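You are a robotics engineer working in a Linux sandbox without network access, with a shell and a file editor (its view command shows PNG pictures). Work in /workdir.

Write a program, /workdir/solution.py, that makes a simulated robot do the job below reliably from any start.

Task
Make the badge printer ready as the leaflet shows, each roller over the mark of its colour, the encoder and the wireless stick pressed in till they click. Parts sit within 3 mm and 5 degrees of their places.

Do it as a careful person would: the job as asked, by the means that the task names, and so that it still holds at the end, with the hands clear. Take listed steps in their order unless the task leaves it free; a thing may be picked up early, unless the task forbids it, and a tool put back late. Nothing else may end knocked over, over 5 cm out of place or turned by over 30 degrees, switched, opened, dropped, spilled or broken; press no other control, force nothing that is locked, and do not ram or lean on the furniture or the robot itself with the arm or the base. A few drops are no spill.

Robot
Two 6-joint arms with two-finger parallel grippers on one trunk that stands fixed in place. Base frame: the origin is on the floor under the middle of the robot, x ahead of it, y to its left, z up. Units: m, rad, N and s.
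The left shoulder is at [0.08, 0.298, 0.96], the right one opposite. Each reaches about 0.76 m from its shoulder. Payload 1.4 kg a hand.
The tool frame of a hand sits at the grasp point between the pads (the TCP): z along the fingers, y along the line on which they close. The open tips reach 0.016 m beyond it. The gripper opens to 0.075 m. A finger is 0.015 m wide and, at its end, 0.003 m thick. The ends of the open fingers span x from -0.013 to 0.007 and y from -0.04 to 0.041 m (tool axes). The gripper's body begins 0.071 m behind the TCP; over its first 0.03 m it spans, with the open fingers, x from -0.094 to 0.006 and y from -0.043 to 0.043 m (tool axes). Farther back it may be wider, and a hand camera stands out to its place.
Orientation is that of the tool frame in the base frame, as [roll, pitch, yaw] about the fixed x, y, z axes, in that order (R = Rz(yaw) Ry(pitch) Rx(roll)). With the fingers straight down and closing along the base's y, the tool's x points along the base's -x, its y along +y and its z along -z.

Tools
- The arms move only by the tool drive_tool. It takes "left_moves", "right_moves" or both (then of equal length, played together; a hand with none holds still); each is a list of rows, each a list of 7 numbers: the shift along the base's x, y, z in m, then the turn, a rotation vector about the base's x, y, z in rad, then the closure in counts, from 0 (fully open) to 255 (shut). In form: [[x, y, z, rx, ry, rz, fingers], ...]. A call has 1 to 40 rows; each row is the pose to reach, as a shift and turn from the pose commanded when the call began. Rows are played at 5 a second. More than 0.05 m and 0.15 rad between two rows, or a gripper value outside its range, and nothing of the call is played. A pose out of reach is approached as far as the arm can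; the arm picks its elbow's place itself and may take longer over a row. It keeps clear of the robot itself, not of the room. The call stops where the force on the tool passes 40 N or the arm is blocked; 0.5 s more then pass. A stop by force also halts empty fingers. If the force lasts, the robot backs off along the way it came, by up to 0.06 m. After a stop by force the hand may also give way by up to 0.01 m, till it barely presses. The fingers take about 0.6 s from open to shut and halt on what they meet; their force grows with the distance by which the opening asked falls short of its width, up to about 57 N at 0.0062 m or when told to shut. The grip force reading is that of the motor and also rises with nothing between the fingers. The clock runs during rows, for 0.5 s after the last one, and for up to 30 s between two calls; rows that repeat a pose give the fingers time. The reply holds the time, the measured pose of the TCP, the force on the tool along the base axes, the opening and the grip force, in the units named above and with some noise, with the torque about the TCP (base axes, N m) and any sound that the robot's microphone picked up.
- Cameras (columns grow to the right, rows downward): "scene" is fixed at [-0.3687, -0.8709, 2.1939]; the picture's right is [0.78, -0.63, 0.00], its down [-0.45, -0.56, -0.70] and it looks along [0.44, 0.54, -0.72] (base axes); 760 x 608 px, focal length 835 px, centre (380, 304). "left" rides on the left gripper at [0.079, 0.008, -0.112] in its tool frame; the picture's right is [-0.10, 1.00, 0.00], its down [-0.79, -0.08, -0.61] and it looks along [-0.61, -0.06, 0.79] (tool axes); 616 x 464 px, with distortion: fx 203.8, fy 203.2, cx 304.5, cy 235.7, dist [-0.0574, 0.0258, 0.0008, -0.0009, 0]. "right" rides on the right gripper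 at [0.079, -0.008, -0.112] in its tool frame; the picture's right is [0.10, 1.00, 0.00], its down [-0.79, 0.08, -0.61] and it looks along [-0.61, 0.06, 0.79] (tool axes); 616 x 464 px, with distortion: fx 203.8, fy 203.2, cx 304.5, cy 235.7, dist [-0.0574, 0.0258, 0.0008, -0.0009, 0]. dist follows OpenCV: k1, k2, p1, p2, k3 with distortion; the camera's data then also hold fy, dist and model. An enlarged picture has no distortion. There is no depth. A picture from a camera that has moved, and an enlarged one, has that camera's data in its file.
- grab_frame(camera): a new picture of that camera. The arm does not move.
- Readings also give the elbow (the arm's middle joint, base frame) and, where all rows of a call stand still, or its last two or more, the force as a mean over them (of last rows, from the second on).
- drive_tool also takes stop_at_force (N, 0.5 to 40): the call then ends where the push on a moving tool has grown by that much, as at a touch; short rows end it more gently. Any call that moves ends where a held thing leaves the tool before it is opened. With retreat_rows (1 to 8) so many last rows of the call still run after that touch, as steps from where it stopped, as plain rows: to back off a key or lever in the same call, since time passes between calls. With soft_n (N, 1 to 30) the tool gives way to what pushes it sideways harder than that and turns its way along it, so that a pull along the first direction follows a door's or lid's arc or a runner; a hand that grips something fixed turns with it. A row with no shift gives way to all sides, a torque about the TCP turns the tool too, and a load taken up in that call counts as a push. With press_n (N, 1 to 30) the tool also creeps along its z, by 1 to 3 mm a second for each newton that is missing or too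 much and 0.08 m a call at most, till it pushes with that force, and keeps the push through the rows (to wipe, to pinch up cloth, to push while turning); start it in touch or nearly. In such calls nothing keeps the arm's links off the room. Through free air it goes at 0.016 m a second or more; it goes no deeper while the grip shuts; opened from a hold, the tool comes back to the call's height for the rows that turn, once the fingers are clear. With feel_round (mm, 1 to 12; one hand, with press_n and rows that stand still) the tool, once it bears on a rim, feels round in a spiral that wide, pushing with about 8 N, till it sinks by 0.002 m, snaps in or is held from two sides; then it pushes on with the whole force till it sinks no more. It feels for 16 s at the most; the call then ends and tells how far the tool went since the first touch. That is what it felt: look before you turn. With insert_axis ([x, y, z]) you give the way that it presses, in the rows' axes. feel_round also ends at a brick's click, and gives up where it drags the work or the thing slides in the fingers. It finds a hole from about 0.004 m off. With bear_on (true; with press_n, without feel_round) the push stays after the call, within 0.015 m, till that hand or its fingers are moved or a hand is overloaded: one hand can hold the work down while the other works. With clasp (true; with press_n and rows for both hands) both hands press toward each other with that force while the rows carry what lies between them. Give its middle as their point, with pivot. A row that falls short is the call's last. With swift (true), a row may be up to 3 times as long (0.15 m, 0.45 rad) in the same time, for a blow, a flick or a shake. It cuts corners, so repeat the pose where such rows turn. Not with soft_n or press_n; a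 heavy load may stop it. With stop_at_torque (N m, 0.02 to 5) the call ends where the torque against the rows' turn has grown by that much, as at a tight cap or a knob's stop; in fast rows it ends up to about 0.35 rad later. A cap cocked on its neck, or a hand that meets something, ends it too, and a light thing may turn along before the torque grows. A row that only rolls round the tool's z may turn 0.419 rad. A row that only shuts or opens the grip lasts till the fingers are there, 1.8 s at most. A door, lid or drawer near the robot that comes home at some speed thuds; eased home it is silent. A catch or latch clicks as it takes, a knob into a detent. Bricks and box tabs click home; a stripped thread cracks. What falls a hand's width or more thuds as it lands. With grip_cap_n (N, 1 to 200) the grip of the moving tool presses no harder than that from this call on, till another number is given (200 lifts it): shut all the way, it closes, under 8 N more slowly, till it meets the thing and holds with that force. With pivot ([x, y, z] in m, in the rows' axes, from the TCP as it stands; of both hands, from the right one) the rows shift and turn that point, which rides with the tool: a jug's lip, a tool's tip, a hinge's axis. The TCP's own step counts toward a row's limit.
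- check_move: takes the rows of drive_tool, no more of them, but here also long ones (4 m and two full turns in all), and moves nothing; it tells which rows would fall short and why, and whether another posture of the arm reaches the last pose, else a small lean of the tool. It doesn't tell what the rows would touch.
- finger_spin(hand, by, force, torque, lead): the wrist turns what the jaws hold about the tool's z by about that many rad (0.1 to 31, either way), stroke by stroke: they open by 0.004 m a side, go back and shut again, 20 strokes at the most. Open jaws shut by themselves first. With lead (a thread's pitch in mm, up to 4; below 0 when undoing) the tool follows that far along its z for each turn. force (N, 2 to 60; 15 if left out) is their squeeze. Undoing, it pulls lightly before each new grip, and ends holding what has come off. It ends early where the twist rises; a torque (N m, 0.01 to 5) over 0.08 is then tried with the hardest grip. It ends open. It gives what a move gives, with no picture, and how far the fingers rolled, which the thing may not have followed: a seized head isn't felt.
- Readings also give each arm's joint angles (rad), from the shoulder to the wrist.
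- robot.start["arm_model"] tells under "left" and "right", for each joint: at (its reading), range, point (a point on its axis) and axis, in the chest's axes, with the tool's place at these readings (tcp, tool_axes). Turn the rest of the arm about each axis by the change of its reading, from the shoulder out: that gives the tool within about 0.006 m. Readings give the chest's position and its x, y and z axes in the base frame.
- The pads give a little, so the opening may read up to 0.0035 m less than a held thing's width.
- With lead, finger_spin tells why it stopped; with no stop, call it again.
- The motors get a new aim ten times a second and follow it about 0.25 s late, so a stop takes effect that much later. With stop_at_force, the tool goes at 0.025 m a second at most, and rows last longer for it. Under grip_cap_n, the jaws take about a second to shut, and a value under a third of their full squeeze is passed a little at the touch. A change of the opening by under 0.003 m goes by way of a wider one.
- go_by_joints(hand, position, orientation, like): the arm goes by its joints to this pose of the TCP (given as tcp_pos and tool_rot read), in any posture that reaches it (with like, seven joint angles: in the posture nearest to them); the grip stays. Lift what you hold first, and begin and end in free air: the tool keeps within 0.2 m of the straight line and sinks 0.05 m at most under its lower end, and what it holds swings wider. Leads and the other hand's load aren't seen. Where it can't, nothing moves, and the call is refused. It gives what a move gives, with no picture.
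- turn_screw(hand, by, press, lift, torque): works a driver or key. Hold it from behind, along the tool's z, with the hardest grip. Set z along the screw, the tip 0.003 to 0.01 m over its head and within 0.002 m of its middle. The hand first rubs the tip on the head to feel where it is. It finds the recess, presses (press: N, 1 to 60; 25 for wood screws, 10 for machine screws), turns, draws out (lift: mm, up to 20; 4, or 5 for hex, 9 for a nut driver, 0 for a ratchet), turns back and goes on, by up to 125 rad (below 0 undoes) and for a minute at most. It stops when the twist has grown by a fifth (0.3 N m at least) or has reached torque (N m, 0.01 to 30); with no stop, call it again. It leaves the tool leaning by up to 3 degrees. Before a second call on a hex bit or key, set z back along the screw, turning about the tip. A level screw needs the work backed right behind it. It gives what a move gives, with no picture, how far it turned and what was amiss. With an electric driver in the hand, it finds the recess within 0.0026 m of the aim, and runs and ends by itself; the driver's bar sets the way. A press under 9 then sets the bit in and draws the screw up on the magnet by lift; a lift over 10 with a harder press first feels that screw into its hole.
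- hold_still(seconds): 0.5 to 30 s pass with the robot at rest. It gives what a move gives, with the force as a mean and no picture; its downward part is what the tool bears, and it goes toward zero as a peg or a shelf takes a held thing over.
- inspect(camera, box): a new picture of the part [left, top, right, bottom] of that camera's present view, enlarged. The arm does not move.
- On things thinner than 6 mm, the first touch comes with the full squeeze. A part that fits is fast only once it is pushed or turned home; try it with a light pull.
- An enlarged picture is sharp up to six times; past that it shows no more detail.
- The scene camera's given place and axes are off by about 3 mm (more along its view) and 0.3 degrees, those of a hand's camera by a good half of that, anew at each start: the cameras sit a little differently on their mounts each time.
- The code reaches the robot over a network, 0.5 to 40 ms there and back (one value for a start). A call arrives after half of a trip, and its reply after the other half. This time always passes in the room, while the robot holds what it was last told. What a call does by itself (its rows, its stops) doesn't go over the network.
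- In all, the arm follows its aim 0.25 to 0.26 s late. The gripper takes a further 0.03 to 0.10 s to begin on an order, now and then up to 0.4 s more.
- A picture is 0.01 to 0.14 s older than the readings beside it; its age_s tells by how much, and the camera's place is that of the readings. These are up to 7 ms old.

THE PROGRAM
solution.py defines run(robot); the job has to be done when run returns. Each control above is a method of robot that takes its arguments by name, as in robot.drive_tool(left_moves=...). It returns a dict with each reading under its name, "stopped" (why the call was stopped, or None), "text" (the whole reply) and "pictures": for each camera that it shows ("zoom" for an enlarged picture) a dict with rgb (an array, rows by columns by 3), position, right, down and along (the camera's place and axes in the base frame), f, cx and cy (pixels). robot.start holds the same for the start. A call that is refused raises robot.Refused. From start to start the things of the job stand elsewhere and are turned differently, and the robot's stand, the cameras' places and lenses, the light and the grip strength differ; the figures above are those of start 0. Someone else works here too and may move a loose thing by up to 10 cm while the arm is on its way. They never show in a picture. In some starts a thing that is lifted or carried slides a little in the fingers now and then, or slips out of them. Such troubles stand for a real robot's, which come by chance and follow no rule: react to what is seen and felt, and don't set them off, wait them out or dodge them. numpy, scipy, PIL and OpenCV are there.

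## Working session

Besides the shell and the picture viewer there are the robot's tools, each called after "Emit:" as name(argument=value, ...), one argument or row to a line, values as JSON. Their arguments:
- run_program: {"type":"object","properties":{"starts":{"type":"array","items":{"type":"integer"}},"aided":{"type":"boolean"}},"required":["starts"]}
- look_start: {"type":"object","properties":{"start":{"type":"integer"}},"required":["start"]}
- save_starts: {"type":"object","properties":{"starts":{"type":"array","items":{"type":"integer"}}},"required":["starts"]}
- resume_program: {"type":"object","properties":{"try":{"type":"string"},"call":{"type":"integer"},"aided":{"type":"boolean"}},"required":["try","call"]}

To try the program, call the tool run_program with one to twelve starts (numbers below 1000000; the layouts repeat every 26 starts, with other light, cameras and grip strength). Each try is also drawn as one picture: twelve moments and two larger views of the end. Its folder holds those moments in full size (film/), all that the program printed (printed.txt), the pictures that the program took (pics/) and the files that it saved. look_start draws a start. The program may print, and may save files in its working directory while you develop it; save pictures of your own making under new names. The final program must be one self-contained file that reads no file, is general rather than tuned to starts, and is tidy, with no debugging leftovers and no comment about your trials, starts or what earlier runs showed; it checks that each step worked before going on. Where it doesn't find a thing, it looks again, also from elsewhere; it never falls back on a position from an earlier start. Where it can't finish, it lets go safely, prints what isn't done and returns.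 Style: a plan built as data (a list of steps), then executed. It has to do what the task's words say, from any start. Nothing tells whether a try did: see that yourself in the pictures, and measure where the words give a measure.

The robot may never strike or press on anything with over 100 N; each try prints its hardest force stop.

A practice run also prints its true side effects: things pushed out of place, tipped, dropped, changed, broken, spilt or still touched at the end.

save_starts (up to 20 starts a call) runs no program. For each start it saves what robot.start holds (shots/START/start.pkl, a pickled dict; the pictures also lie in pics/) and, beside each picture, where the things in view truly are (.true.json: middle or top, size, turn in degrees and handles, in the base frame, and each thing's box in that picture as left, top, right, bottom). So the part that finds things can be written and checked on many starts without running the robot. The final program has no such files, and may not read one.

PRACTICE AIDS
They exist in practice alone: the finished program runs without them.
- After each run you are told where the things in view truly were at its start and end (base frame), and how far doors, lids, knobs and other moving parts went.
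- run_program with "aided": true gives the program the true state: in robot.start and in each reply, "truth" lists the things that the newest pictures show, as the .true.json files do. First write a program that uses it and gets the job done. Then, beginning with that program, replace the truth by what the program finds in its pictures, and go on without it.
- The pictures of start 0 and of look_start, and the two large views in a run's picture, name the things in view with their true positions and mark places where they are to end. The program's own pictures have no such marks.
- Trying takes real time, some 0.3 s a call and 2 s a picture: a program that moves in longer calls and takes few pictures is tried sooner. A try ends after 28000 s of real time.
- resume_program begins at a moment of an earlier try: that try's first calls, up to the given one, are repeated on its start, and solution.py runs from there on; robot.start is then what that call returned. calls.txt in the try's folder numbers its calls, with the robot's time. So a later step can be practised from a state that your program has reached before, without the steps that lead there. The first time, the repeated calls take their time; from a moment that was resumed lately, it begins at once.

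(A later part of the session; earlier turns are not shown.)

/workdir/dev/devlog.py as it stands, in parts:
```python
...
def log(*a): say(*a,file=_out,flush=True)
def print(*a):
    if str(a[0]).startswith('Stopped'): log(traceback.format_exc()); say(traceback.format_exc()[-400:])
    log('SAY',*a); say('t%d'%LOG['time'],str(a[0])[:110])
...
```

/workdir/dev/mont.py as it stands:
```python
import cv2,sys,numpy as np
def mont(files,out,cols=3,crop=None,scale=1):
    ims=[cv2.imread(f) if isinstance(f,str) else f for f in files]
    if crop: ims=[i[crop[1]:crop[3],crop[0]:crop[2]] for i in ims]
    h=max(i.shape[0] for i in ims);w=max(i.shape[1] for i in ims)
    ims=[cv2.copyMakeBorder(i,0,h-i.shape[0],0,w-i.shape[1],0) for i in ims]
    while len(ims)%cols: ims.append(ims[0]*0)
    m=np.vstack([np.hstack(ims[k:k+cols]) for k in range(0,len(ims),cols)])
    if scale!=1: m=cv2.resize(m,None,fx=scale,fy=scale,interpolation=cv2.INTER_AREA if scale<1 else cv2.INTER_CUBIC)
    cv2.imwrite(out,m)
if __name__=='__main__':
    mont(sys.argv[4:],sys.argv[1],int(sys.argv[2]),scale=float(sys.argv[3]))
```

View /workdir/dev/ov.png

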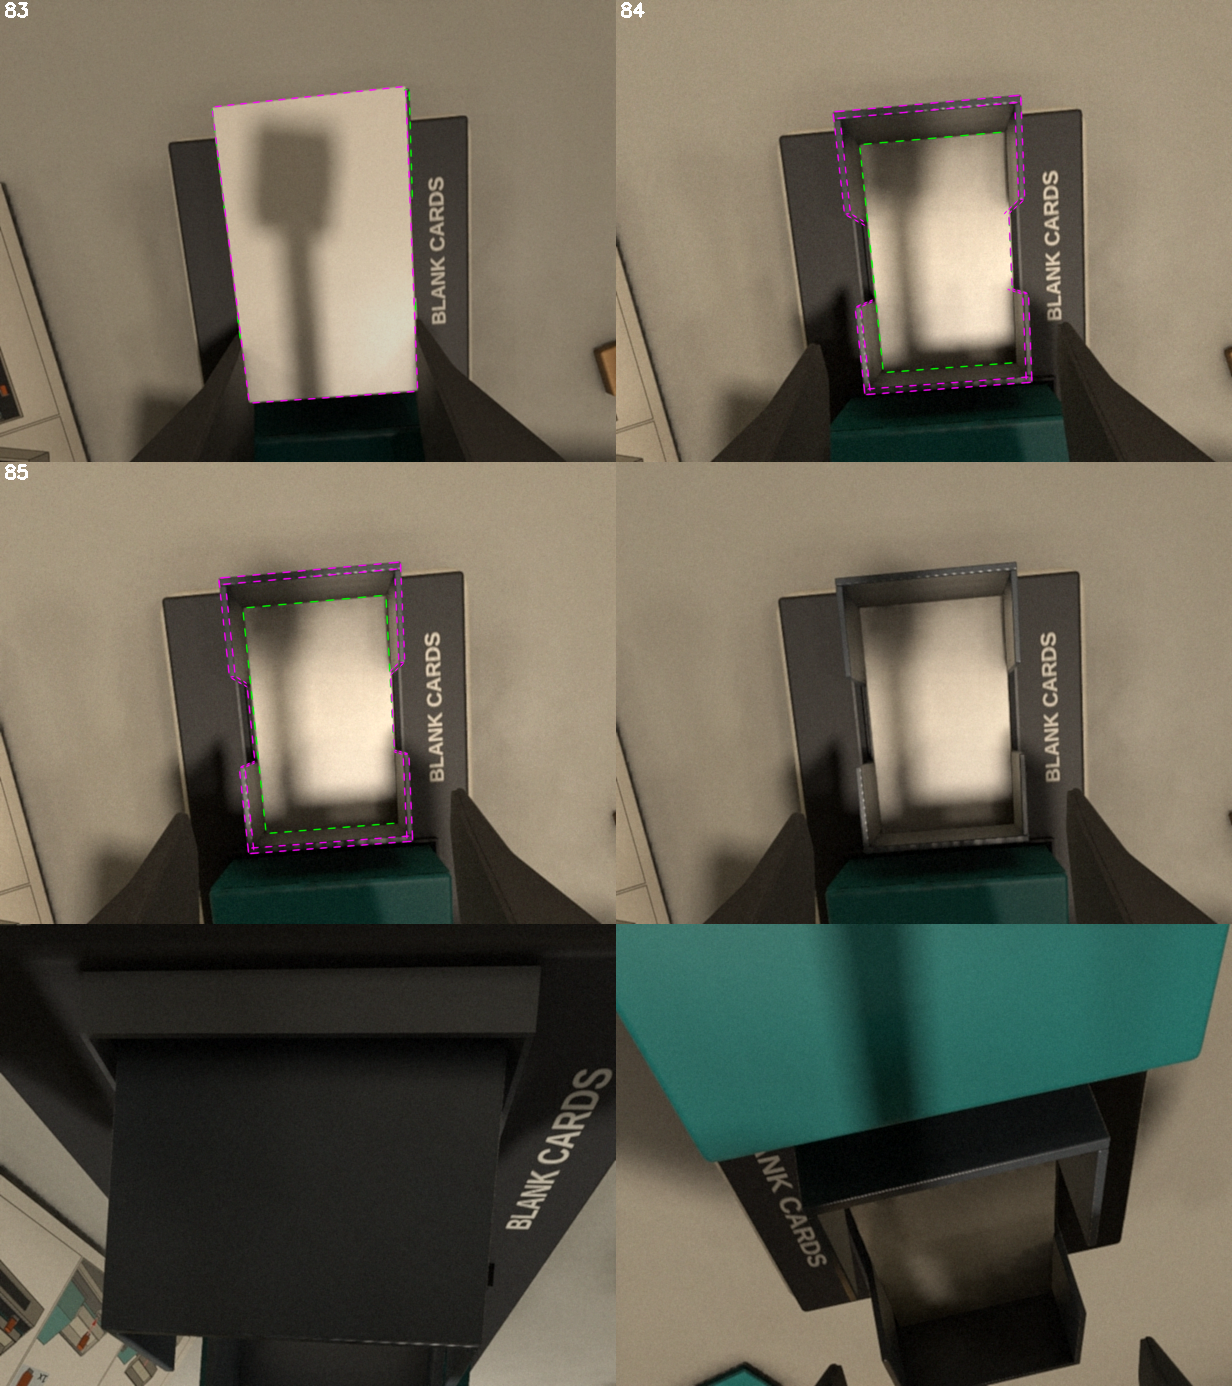

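```bash
cd /workdir/runs; grep -a "^DONE.*False" */log.txt | cut -c1-160; echo; grep -a -c "^DONE" */log.txt | awk -F: '{s+=$2} END {print s}'; echo; grep -a "^SAY" */log.txt | grep -av "ready" | sed 's/.*SAY //' | sort | uniq -c | sort -rn | head -50
```

```text
043_start58/log.txt:DONE hopper False [2.4 -4.1 6.3 -5.4 -3.7 2.8] t396
044_start66/log.txt:DONE card stack False [-0.9 1.6 -1.3 5.4 -1.0 0.5] t464
044_start66/log.txt:DONE card stack False [0.2 -0.5 5.6 3.7 -0.0 1.3] t559

786

     22 card stack: it is not where it was
     10 card stack: it does not go in
      9 card stack: it slipped out of the fingers
      7 encoder: it is not where it was
      6 card stack: it is not where it was shoved
      6 Stopped: too many attempts have failed. Not done: put the blank cards into the hopper; lay the weight on the cards; put the lid on the hopper; stand the catcher in its place; press the wireless stick in till it clicks
      5 wireless stick: it is not where it was
      5 card weight: it slipped out of the fingers
      5 card stack: the fingers missed it
      4 hopper: it has been moved
      4 encoder: it has rolled over
      4 card stack: it has been moved
      4 Stopped: no grasp reaches it. Not done: press the encoder in till it clicks; put the ribbon cassette in; put the hood on; stand the hopper in its place; put the blank cards into the hopper; lay the weight on the cards; put the lid on the hopper; stand the catcher in its place; press the wireless stick in till it clicks
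      3 ribbon cassette: it is not where it was
      3 hopper: it slipped out of the fingers
      3 hood: it has been moved
      3 feed roller: it is not where it was
      3 catcher: it slipped out of the fingers
      3 card stack: stopped in row 12 (right hand): the arm was blocked (hand on something outside); the commanded pose is now the measured one
      3 Stopped: no grasp reaches it. Not done: put the blank cards into the hopper; lay the weight on the cards; put the lid on the hopper; stand the catcher in its place; press the wireless stick in till it clicks
      2 hood: it slipped out of the fingers
      2 feed roller: it slipped out of the fingers
      2 encoder: the fingers missed it
      2 encoder: it is not where it was shoved
      2 encoder: it has been moved
      2 encoder: it does not go in
      2 card stack: there is no free way
      2 card stack: stopped in row 15 (right hand): the arm was blocked (hand on something outside); the commanded pose is now the measured one
      2 card stack: stopped in row 14 (right hand): the arm was blocked (hand on something outside); the commanded pose is now the measured one
      2 card stack: stopped in row 13 (right hand): the arm was blocked (hand on something outside); the commanded pose is now the measured one
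      2 card stack: it does not sit right
      2 card stack: it did not stay where it was put
      1 wireless stick: it does not go in
      1 hopper: it is not where it was
      1 hopper: it does not sit right
      1 hood: it does not go in
      1 encoder: stopped in row 4 (left hand): the force on the tool passed its limit at 40 N (the readings are from after the stop); the commanded pose is now the measured one
      1 encoder: it slipped out of the fingers
      1 encoder: it is not where it was left
      1 catcher: it is not where it was
      1 catcher: it has been moved
      1 card weight: it does not go in
      1 card stack: stopped in row 9 (right hand): the arm was blocked (hand on something outside); the commanded pose is now the measured one
      1 card stack: stopped in row 21 (right hand): the arm was blocked (hand on something outside); the commanded pose is now the measured one
      1 card stack: stopped in row 18 (right hand): the arm was blocked (hand on something outside); the commanded pose is now the measured one
      1 card stack: stopped in row 17 (right hand): the arm was blocked (hand on something outside); the commanded pose is now the measured one
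      1 card stack: stopped in row 15 (right hand): the force on the tool passed its limit at 40 N (the readings are from after the stop); the commanded pose is now the measured one
      1 card stack: no grasp reaches it
      1 Stopped: too many attempts have failed. Not done: press the encoder in till it clicks; put the ribbon cassette in; put the hood on; stand the hopper in its place; put the blank cards into the hopper; lay the weight on the cards; put the lid on the hopper; stand the catcher in its place; press the wireless stick in till it clicks
      1 Stopped: too many attempts have failed. Not done: bring within reach what the finished printer would shut off; lay the red feed roller over the red mark; lay the blue cleaning roller over the blue mark; press the encoder in till it clicks; put the ribbon cassette in; put the hood on; stand the hopper in its place; put the blank cards into the hopper; lay the weight on the cards; put the lid on the hopper; stand the catcher in its place; press the wireless stick in till it clicks
```

```bash
cd /workdir/runs/044_start75; grep -a -n "PLAN\|SAY\|DONE\|RELEASE\|!!\|SHOVE" log.txt | cut -c1-200
```

```text
30:PLAN feed roller right cost1.3 w22 gap 39 tilt40d q[52 61 51 50 34 55] -> tilt40d q[29 55 52 40 17 21] to [586.8 -38.1 813.1]  c20 0.8s
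47:RELEASE cost0.8 gap29 drop0.003 at[587.2 -38.7 0.5] wanted [586.8 -38.1 0.5]
80:DONE feed roller True [0.2 0.3 0.2 -0.0 0.0 0.1] t96
81:PLAN cleaning roller right cost3.1 w16 gap 34 tilt55d q[58 72 37 49 50 56] -> tilt55d q[26 43 84  4 20 13] to [587.6 -90.0 813.2]  c44 2.9s
94:RELEASE cost1.4 gap19 drop0.003 at[587.9 -89.8 0.7] wanted [587.6 -90.0 0.6]
125:DONE cleaning roller True [0.2 0.0 0.1 0.0 0.0 0.0] t133
126:PLAN encoder right cost4.0 w25 gap 33 skew-19/0 tilt35d q[ 30  55  61  44 -28 -50] -> tilt35d q[26 55 48 47 14 20] to [587.2 -63.7 800.4]  c64 7.3s
145:RELEASE cost1.3 gap19 drop0.003 at[586.3 -63.5 0.6] wanted [587.2 -63.7 0.6]
191:   !! ['heard: snap']
200:DONE encoder True [-0.1 -0.0 -0.1 -0.0 -0.0 0.0] t206
201:PLAN ribbon cassette left cost6.2 w58 gap 75 tilt0d q[ 18  31 105  43  -1 -88] -> tilt0d q[ 13  39  89  50  -1 -30] to [410.1 364.1 740.0]  c101 2.3s
216:RELEASE cost0.0 gap66 dropNone at[410.1 364.1 -45.0] wanted [410.1 364.1 -45.0]
227:PLAN ribbon cassette left cost3.7 w29 gap 47 tilt45d q[ 26  34 106  21  41  66] -> tilt45d q[-37  55  46  39 -26 -27] to [586.5 -63.7 827.6]  c119 1.3s
239:RELEASE cost2.8 gap38 drop0.003 at[586.1 -63.4 0.6] wanted [586.5 -63.7 0.6]
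291:DONE ribbon cassette True [-0.3 -0.1 -0.3 0.0 -0.1 0.3] t305
292:PLAN hood left cost3.7 w14 gap 32 tilt75d q[-13  48  99 -41 -29  -8] -> tilt75d q[-23  63  44  15  62  32] to [586.3 -63.9 797.6]  c151 1.1s
305:RELEASE cost1.9 gap22 drop0.0 at[586.2 -63.9 0.7] wanted [586.3 -63.9 0.6]
335:DONE hood True [0.0 0.0 0.0 0.0 0.0 -0.1] t356
336:PLAN hopper right cost0.8 w2 gap 19 tilt25d q[ -5  27 105  26   3   6] -> tilt25d q[ 6 50 51 57  2  3] to [587.6 -194.8 797.4]  c175 0.4s
349:RELEASE cost0.1 gap10 drop0.0 at[587.7 -194.8 -179.3] wanted [587.6 -194.8 -179.3]
378:DONE hopper True [-0.4 -0.3 -0.1 0.0 0.0 -0.0] t403
379:PLAN card stack right cost9.0 w54 gap 72 tilt40u q[ 59  57  75  56  39 -84] -> tilt50d q[ 27  45  79  52 -50 -84] to [385.1 14.1 783.0] STAND c198 76.1s
390:RELEASE cost0.8 gap62 dropNone at[385.1 14.1 22.5] wanted [385.1 14.1 22.5]
401:PLAN card stack left cost5.3 w20 gap 38 tilt50u q[-69  52  84  43 -51  89] -> tilt90d q[-53  78  53 -43 -14  90] to [588.3 -193.7 830.7]  c215 56.8s
415:RELEASE cost4.0 gap28 drop0.03 at[588.1 -193.2 0.7] wanted [588.3 -193.7 0.6]
718:SAY card stack: it does not go in
722:RELEASE cost6.7 gap28 dropNone at[435.1 364.1 22.5] wanted [435.1 364.1 -1.4]
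735:PLAN card stack left cost5.8 w20 gap 38 tilt25d q[14 32 92 51 24 86] -> tilt90d q[-56  83  41 -36 -32  90] to [588.0 -193.7 831.0]  c465 20.7s
747:RELEASE cost3.1 gap28 drop0.03 at[588.0 -193.7 0.5] wanted [588.0 -193.7 0.5]
814:DONE card stack True [0.3 -0.0 0.2 -0.0 -0.0 0.0] t1014
815:PLAN card weight right cost0.6 w28 gap 46 tilt30d q[-13  55  61  46 -24 -48] -> tilt30d q[11 46 58 48  5  8] to [588.1 -193.8 820.9]  c523 0.3s
830:RELEASE cost0.2 gap36 drop0.0 at[588.1 -193.8 0.6] wanted [588.1 -193.8 0.6]
869:DONE card weight True [0.4 -0.2 0.3 0.0 0.0 -0.1] t1074
870:PLAN hopper lid right cost0.6 w36 gap 54 tilt30d q[-22  61  47  61  26  61] -> tilt30d q[11 45 54 53  5  8] to [588.2 -193.7 844.3]  c553 0.3s
881:RELEASE cost0.2 gap44 drop0.0 at[587.9 -193.7 -179.4] wanted [588.2 -193.7 -179.4]
930:DONE hopper lid True [-0.3 -0.2 0.1 -0.0 0.0 -0.4] t1122
931:PLAN catcher right cost7.3 w3 gap 20 tilt55d q[-16  74  34  31 -39 -36] -> tilt55d q[49 54 70 66 54 97] to [410.1 -85.9 740.0]  c581 13.7s
944:RELEASE cost1.0 gap11 dropNone at[410.1 -85.9 45.0] wanted [410.1 -85.9 45.0]
955:PLAN catcher left cost0.9 w3 gap 20 tilt30d q[ -56   59   50   75  -30 -101] -> tilt30d q[-23  51  54  45 -11 -19] to [585.3 67.7 798.9]  c600 0.4s
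974:RELEASE cost0.2 gap11 drop0.0 at[585.4 67.8 0.7] wanted [585.3 67.7 0.7]
1006:DONE catcher True [-0.2 -0.3 0.3 0.0 0.0 -0.1] t1235
1007:PLAN wireless stick left cost1.4 w9 gap 27 tilt45d q[-48  63  45  28  21  25] -> tilt45d q[-18  50  56  54  42  67] to [537.3 67.3 799.1]  c626 0.2s
1026:RELEASE cost0.7 gap17 drop0.0 at[537.4 67.3 0.7] wanted [537.3 67.3 0.7]
1230:   !! ['heard: snap']
1239:DONE wireless stick True [-0.8 -0.0 0.1 0.0 -0.0 0.1] t1414
1240:SAY The printer is ready.
```

```bash
cd /workdir/runs/043_start58; grep -a -n "DONE hopper False" log.txt; n=$(grep -a -n "DONE hopper False" log.txt | cut -d: -f1); sed -n $((n-32)),$((n+14))p log.txt | cut -c1-190
```

```text
395:DONE hopper False [2.4 -4.1 6.3 -5.4 -3.7 2.8] t396
    pic69 hopper q0.33 n31 d[0.1 -0.1 0.0 -0.1 -0.1 -0.0] sd[0.4 0.5 0.4 0.5 0.3 0.3]
    pic69 hopper q0.52 n52 d[-0.7 1.2 -8.7 0.7 0.3 -0.4] sd[1.6 7.0 5.4 7.0 1.4 1.2]
    pic69 hopper q0.60 n56 d[3.2 -1.4 9.9 0.8 -0.0 4.2] sd[5.3 12.2 9.3 11.9 5.1 5.0]
    pic69 ? q0.60 n108 d[-0.3 0.4 0.2 0.0 -0.0 -0.0] sd[1.5 1.3 1.1 0.2 0.2 0.2]
  r p5 dq[0.0 -0.6 0.0 0.5 -0.3 -0.6] miss[0.1 -0.2 0.4 0.0 0.2 0.0] mm[-1.1 -0.2 -0.4] gap59.6 t378 c188 REL[0.5 0.4 14.4 -1.1 -1.8 179.8]
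  r p5 dq[0.0 0.0 0.0 0.0 0.0 -0.7] miss[-0.0 -0.0 0.0 -0.0 0.1 -0.1] mm[0.4 -0.3 -0.1] gap59.6 t379 c189 REL[2.1 0.2 14.3 2.2 1.9 -179.9]
  r p5 dq[0.0 0.0 0.0 0.0 0.0 0.3] miss[0.0 0.0 -0.1 0.0 -0.0 -0.3] mm[0.2 0.1 -0.1] gap59.6 t381 c190 REL[2.0 0.3 14.2 2.1 1.9 -179.9]
    pic70 hopper q0.25 n24 d[0.2 -0.3 0.3 -0.1 -0.1 -0.1] sd[0.4 0.6 0.4 0.5 0.3 0.3]
    pic70 hopper q0.28 n32 d[0.8 -1.4 -4.5 -1.7 -1.2 -0.3] sd[1.8 7.9 5.3 7.0 1.4 1.2]
    pic70 hopper q0.27 n30 d[3.0 -5.6 -5.2 -3.2 -2.1 0.1] sd[5.9 13.6 9.2 11.9 5.2 5.0]
    pic70 ? q0.59 n109 d[-0.4 0.5 0.1 0.1 0.0 -0.1] sd[1.5 1.3 1.1 0.2 0.2 0.2]
  r p5 dq[0.0 0.0 0.0 0.0 -0.3 0.0] miss[-0.0 0.1 -0.2 0.2 0.1 -0.1] mm[0.5 -0.2 -0.4] gap59.6 t383 c192 REL[2.3 0.1 14.4 2.1 2.0 -179.7]
  r p5 dq[0.0 0.0 0.0 0.0 0.0 0.4] miss[-0.0 0.1 -0.2 0.2 0.1 -0.3] mm[0.3 -0.2 0.1] gap59.6 t384 c193 REL[2.2 -0.2 14.4 2.0 1.8 -179.8]
  r p5 dq[0.0 0.0 0.0 0.0 -0.2 0.0] miss[0.0 -0.1 0.0 0.3 0.2 0.0] mm[-0.5 -0.7 -0.5] gap59.6 t386 c194 REL[1.0 -0.7 14.2 1.6 1.6 -179.8]
    pic71 hopper q0.27 n26 d[-0.0 -0.2 0.1 -0.1 -0.0 -0.1] sd[0.4 0.6 0.4 0.5 0.3 0.3]
    pic71 hopper q0.38 n53 d[1.0 -4.0 -2.7 -4.7 -1.0 0.1] sd[1.8 7.9 5.3 7.0 1.4 1.2]
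    pic71 hopper q0.40 n55 d[-1.8 0.0 -3.9 -1.1 -0.0 -2.6] sd[5.9 13.6 9.2 11.9 5.2 5.0]
    pic71 ? q0.59 n113 d[0.1 0.1 0.4 0.0 -0.0 0.0] sd[1.5 1.3 1.1 0.2 0.2 0.2]
  r p4 dq[0.0 0.6 0.0 0.0 0.0 0.0] miss[0.0 0.1 0.4 -0.1 -0.0 0.1] mm[-1.7 -0.4 -3.7] gap59.6 t388 c196 REL[-3.7 2.0 1.1 -1.7 8.2 -179.5]
    pic72 hopper q0.24 n24 d[-0.0 0.2 -0.1 0.1 -0.0 0.1] sd[0.4 0.6 0.4 0.5 0.3 0.3]
    pic72 hopper q0.29 n27 d[-0.7 1.9 -0.7 2.3 0.8 -0.1] sd[1.9 8.4 5.2 7.0 1.4 1.2]
    pic72 hopper q0.26 n25 d[-0.1 1.3 1.6 2.0 0.5 0.5] sd[6.3 14.6 9.1 11.9 5.1 5.0]
    pic72 ? q0.60 n113 d[-0.6 0.4 -0.1 -0.0 0.0 0.1] sd[1.2 1.0 0.8 0.2 0.2 0.2]
  fingers 68.6 -> 68.4
  r p8 dq[-0.0 -0.6 -8.0 8.6 -0.0 -0.1] miss[0.0 0.0 1.6 -0.3 0.0 0.1] mm[-3.8 -1.6 -8.9] gap68.4 t393 c199 
    pic73 ? q0.60 n127 d[-0.2 -1.2 0.0 -0.2 -0.1 -0.1] sd[1.6 1.3 1.1 0.2 0.2 0.2]
    pic73 hopper q0.25 n29 d[-1.0 -0.3 0.3 0.1 -0.1 0.4] sd[0.5 0.5 0.4 0.2 0.2 0.4]
    pic73 hopper q0.66 n82 d[2.2 -2.5 6.7 -5.2 -3.7 2.7] sd[5.0 5.0 5.0 6.0 6.0 6.0]
  r p8 dq[-0.0 1.0 -7.6 6.6 -0.0 -0.0] miss[0.1 -0.0 1.0 -0.3 -0.0 0.0] mm[-2.0 -0.4 -5.1] gap68.4 t396 c201 
    pic74 ? q0.69 n136 d[-0.7 0.3 -0.3 -0.1 0.1 0.0] sd[1.4 1.2 1.0 0.2 0.2 0.2]
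    pic74 hopper q0.24 n30 d[-0.9 -0.5 0.5 0.1 -0.1 0.4] sd[0.5 0.5 0.4 0.2 0.2 0.4]
    pic74 hopper q0.61 n84 d[2.4 -4.1 6.3 -5.4 -3.7 2.8] sd[5.0 5.0 5.0 6.0 6.0 6.0]
DONE hopper False [2.4 -4.1 6.3 -5.4 -3.7 2.8] t396
SAY hopper: it does not sit right
PLAN hopper left cost1.1 w2 gap 19 tilt32d q[-32  47  55  52 -20 -30] -> tilt35d q[-31  41  68  38 -16 -28] to [530.8 105.8 798.1]  c202 1.4s
  r p28 dq[-75.3 -63.6 80.0 -0.9 57.6 53.3] miss[0.0 0.2 -0.1 -0.3 0.3 -0.0] mm[0.4 -1.7 -0.3] gap68.4 t405 c204 
  l p28 dq[-82.1 45.5 -58.6 -0.8 -20.5 -30.0] miss[-0.0 -0.4 0.2 -0.3 0.2 -0.3] mm[0.4 -1.4 2.4] gap20.0 t411 c205 
    pic75 hopper q0.50 n143 d[-0.9 1.7 0.8 -0.1 -0.4 -0.2] sd[1.7 2.0 1.6 1.0 1.0 1.0]
    pic75 hopper q0.50 n143 d[-0.9 1.7 0.8 -0.1 -0.4 -0.2] sd[4.1 4.2 3.9 1.2 1.2 1.2]
    pic76 hopper q0.46 n63 d[-0.3 0.6 0.2 -0.0 -0.1 0.0] sd[0.2 0.2 0.3 0.2 0.1 0.1]
    pic76 hopper q0.54 n74 d[-0.7 1.0 0.6 0.2 0.1 0.4] sd[3.8 3.7 3.5 0.6 0.6 0.6]
  l p8 dq[-0.0 1.7 5.2 -6.0 0.0 0.3] miss[0.0 -0.1 -0.0 0.1 -0.0 0.2] mm[-0.1 0.6 0.7] gap20.0 t414 c208 
    pic77 hopper q0.53 n148 d[-0.5 -0.5 0.3 0.1 0.3 0.2] sd[0.8 1.1 0.7 0.2 0.2 0.2]
    pic77 hopper q0.52 n146 d[-0.5 -0.5 0.4 0.2 0.4 0.2] sd[3.7 3.8 3.6 0.6 0.6 0.6]
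  l p8 dq[0.0 1.3 6.7 -8.2 -0.1 -0.3] miss[0.0 -0.1 -0.1 0.1 -0.1 0.1] mm[0.6 0.5 1.3] gap20.0 t417 c210 
  fingers 0.0 -> 1.9
  l p8 dq[0.0 -1.4 -5.5 6.9 0.0 0.0] miss[0.0 -0.2 0.2 -0.2 0.0 0.1] mm[0.1 -0.1 0.8] gap1.9 t422 c212 REL[-0.6 3.9 43.9 -5.8 8.4 -177.0]
```

```bash
cd /workdir/dev; cat > t86.py <<'E'
from lib import *
import re
rows=[]
for d in sorted(glob.glob('/workdir/runs/0[2-4]*')):
    if not os.path.exists(d+'/log.txt'): continue
    L=open(d+'/log.txt',errors='ignore').read().split('\n')
    for i,l in enumerate(L):
        m=re.match(r'\s+pic(\d+) (.*) q([\d.]+) n(\d+) d\[(.*?)\] sd\[(5\.\d 5\.\d 5\.\d 6\.\d 6\.\d 6\.\d)\]',l)
        if m:
            p=re.match(r'\s+pic(\d+) (.*) q([\d.]+) n(\d+) d\[(.*?)\] sd',L[i-1])
            if p and p[1]==m[1] and p[2]==m[2]: nq,nn=float(p[3]),int(p[4])
            else: nq,nn=0,0
            fq,fn=float(m[3]),int(m[4]); dd=np.array(m[5].split(),float)
            rows.append((os.path.basename(d),int(m[1]),m[2],nq*nn/(nn+3),fq*fn/(fn+3),nn,fn,dd))
print(len(rows))
lim=np.array([2.8,2.8,2.5,3.5,3.5,3.5])
for r in rows:
    if np.any(np.abs(r[7])>lim) and r[4]>r[3]+0.04 and r[4]>.2 and r[2] not in('encoder','wireless stick'): print(r[0],r[1],r[2],'near %.2f far %.2f n %d %d'%r[3:7],r[7])
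import collections
for nm in sorted({r[2] for r in rows}):
    a=np.array([r[3] for r in rows if r[2]==nm]); print(nm,len(a),np.percentile(a,[0,5,25,50,75]).round(2))
E
python t86.py
```

```text
715
028_start20 104 hopper lid near 0.63 far 0.72 n 31 35 [-0.2 -0.1 -0.1 -0.4 -4.4 -0.5]
032_start49 70 hood near 0.45 far 0.50 n 37 40 [ 0.2  0.9 -3.   0.5  0.   0.1]
036_start33 59 ribbon cassette near 0.33 far 0.37 n 66 76 [-1.1  2.9  1.  -0.4 -0.4 -0.3]
038_start38 63 hood near 0.40 far 0.51 n 34 42 [ 0.8  2.  -2.9  1.9 -0.8  0.5]
038_start47 20 feed roller near 0.32 far 0.37 n 11 13 [-3.2 -0.1  1.   1.2  0.1 -0.2]
038_start47 28 cleaning roller near 0.41 far 0.48 n 13 14 [ 3.1 -0.8 -0.1 -2.1 -0.5 -0.2]
038_start47 80 card stack near 0.22 far 0.32 n 3 5 [-3.  -0.8  0.2 -1.3 -1.2 -0. ]
043_start58 73 hopper near 0.23 far 0.64 n 29 82 [ 2.2 -2.5  6.7 -5.2 -3.7  2.7]
043_start58 74 hopper near 0.22 far 0.59 n 30 84 [ 2.4 -4.1  6.3 -5.4 -3.7  2.8]
043_start62 77 card weight near 0.09 far 0.43 n 4 13 [ 3.  -0.   0.3  0.5 -0.2 -0.1]
043_start90 57 hood near 0.53 far 0.61 n 32 36 [-1.1 -0.7 -3.  -0.1  0.1 -0.9]
043_start90 58 hood near 0.40 far 0.45 n 32 37 [-0.4 -3.7  1.5 -3.2  0.2 -0.5]
044_start66 84 card stack near 0.55 far 0.63 n 23 29 [-1.  -0.5 -5.3 -1.9  1.3 -0.3]
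044_start66 85 card stack near 0.48 far 0.59 n 22 27 [-0.9  1.6 -1.3  5.4 -1.   0.5]
044_start66 96 card stack near 0.00 far 0.73 n 0 9 [-0.1  0.2  5.9  3.9  0.2  1.3]
044_start66 97 card stack near 0.03 far 0.78 n 1 14 [ 0.2 -0.5  5.6  3.7 -0.   1.3]
card stack 55 [0.   0.1  0.5  0.6  0.71]
card weight 61 [0.01 0.04 0.11 0.26 0.47]
catcher 57 [0.37 0.38 0.53 0.59 0.62]
cleaning roller 74 [0.37 0.45 0.54 0.59 0.64]
encoder 69 [0.06 0.34 0.44 0.51 0.57]
feed roller 74 [0.32 0.36 0.45 0.51 0.54]
hood 71 [0.4  0.45 0.53 0.59 0.64]
hopper 70 [0.22 0.44 0.52 0.54 0.57]
hopper lid 58 [0.37 0.48 0.57 0.64 0.68]
ribbon cassette 69 [0.28 0.31 0.34 0.37 0.39]
wireless stick 57 [0.   0.08 0.2  0.3  0.35]
```

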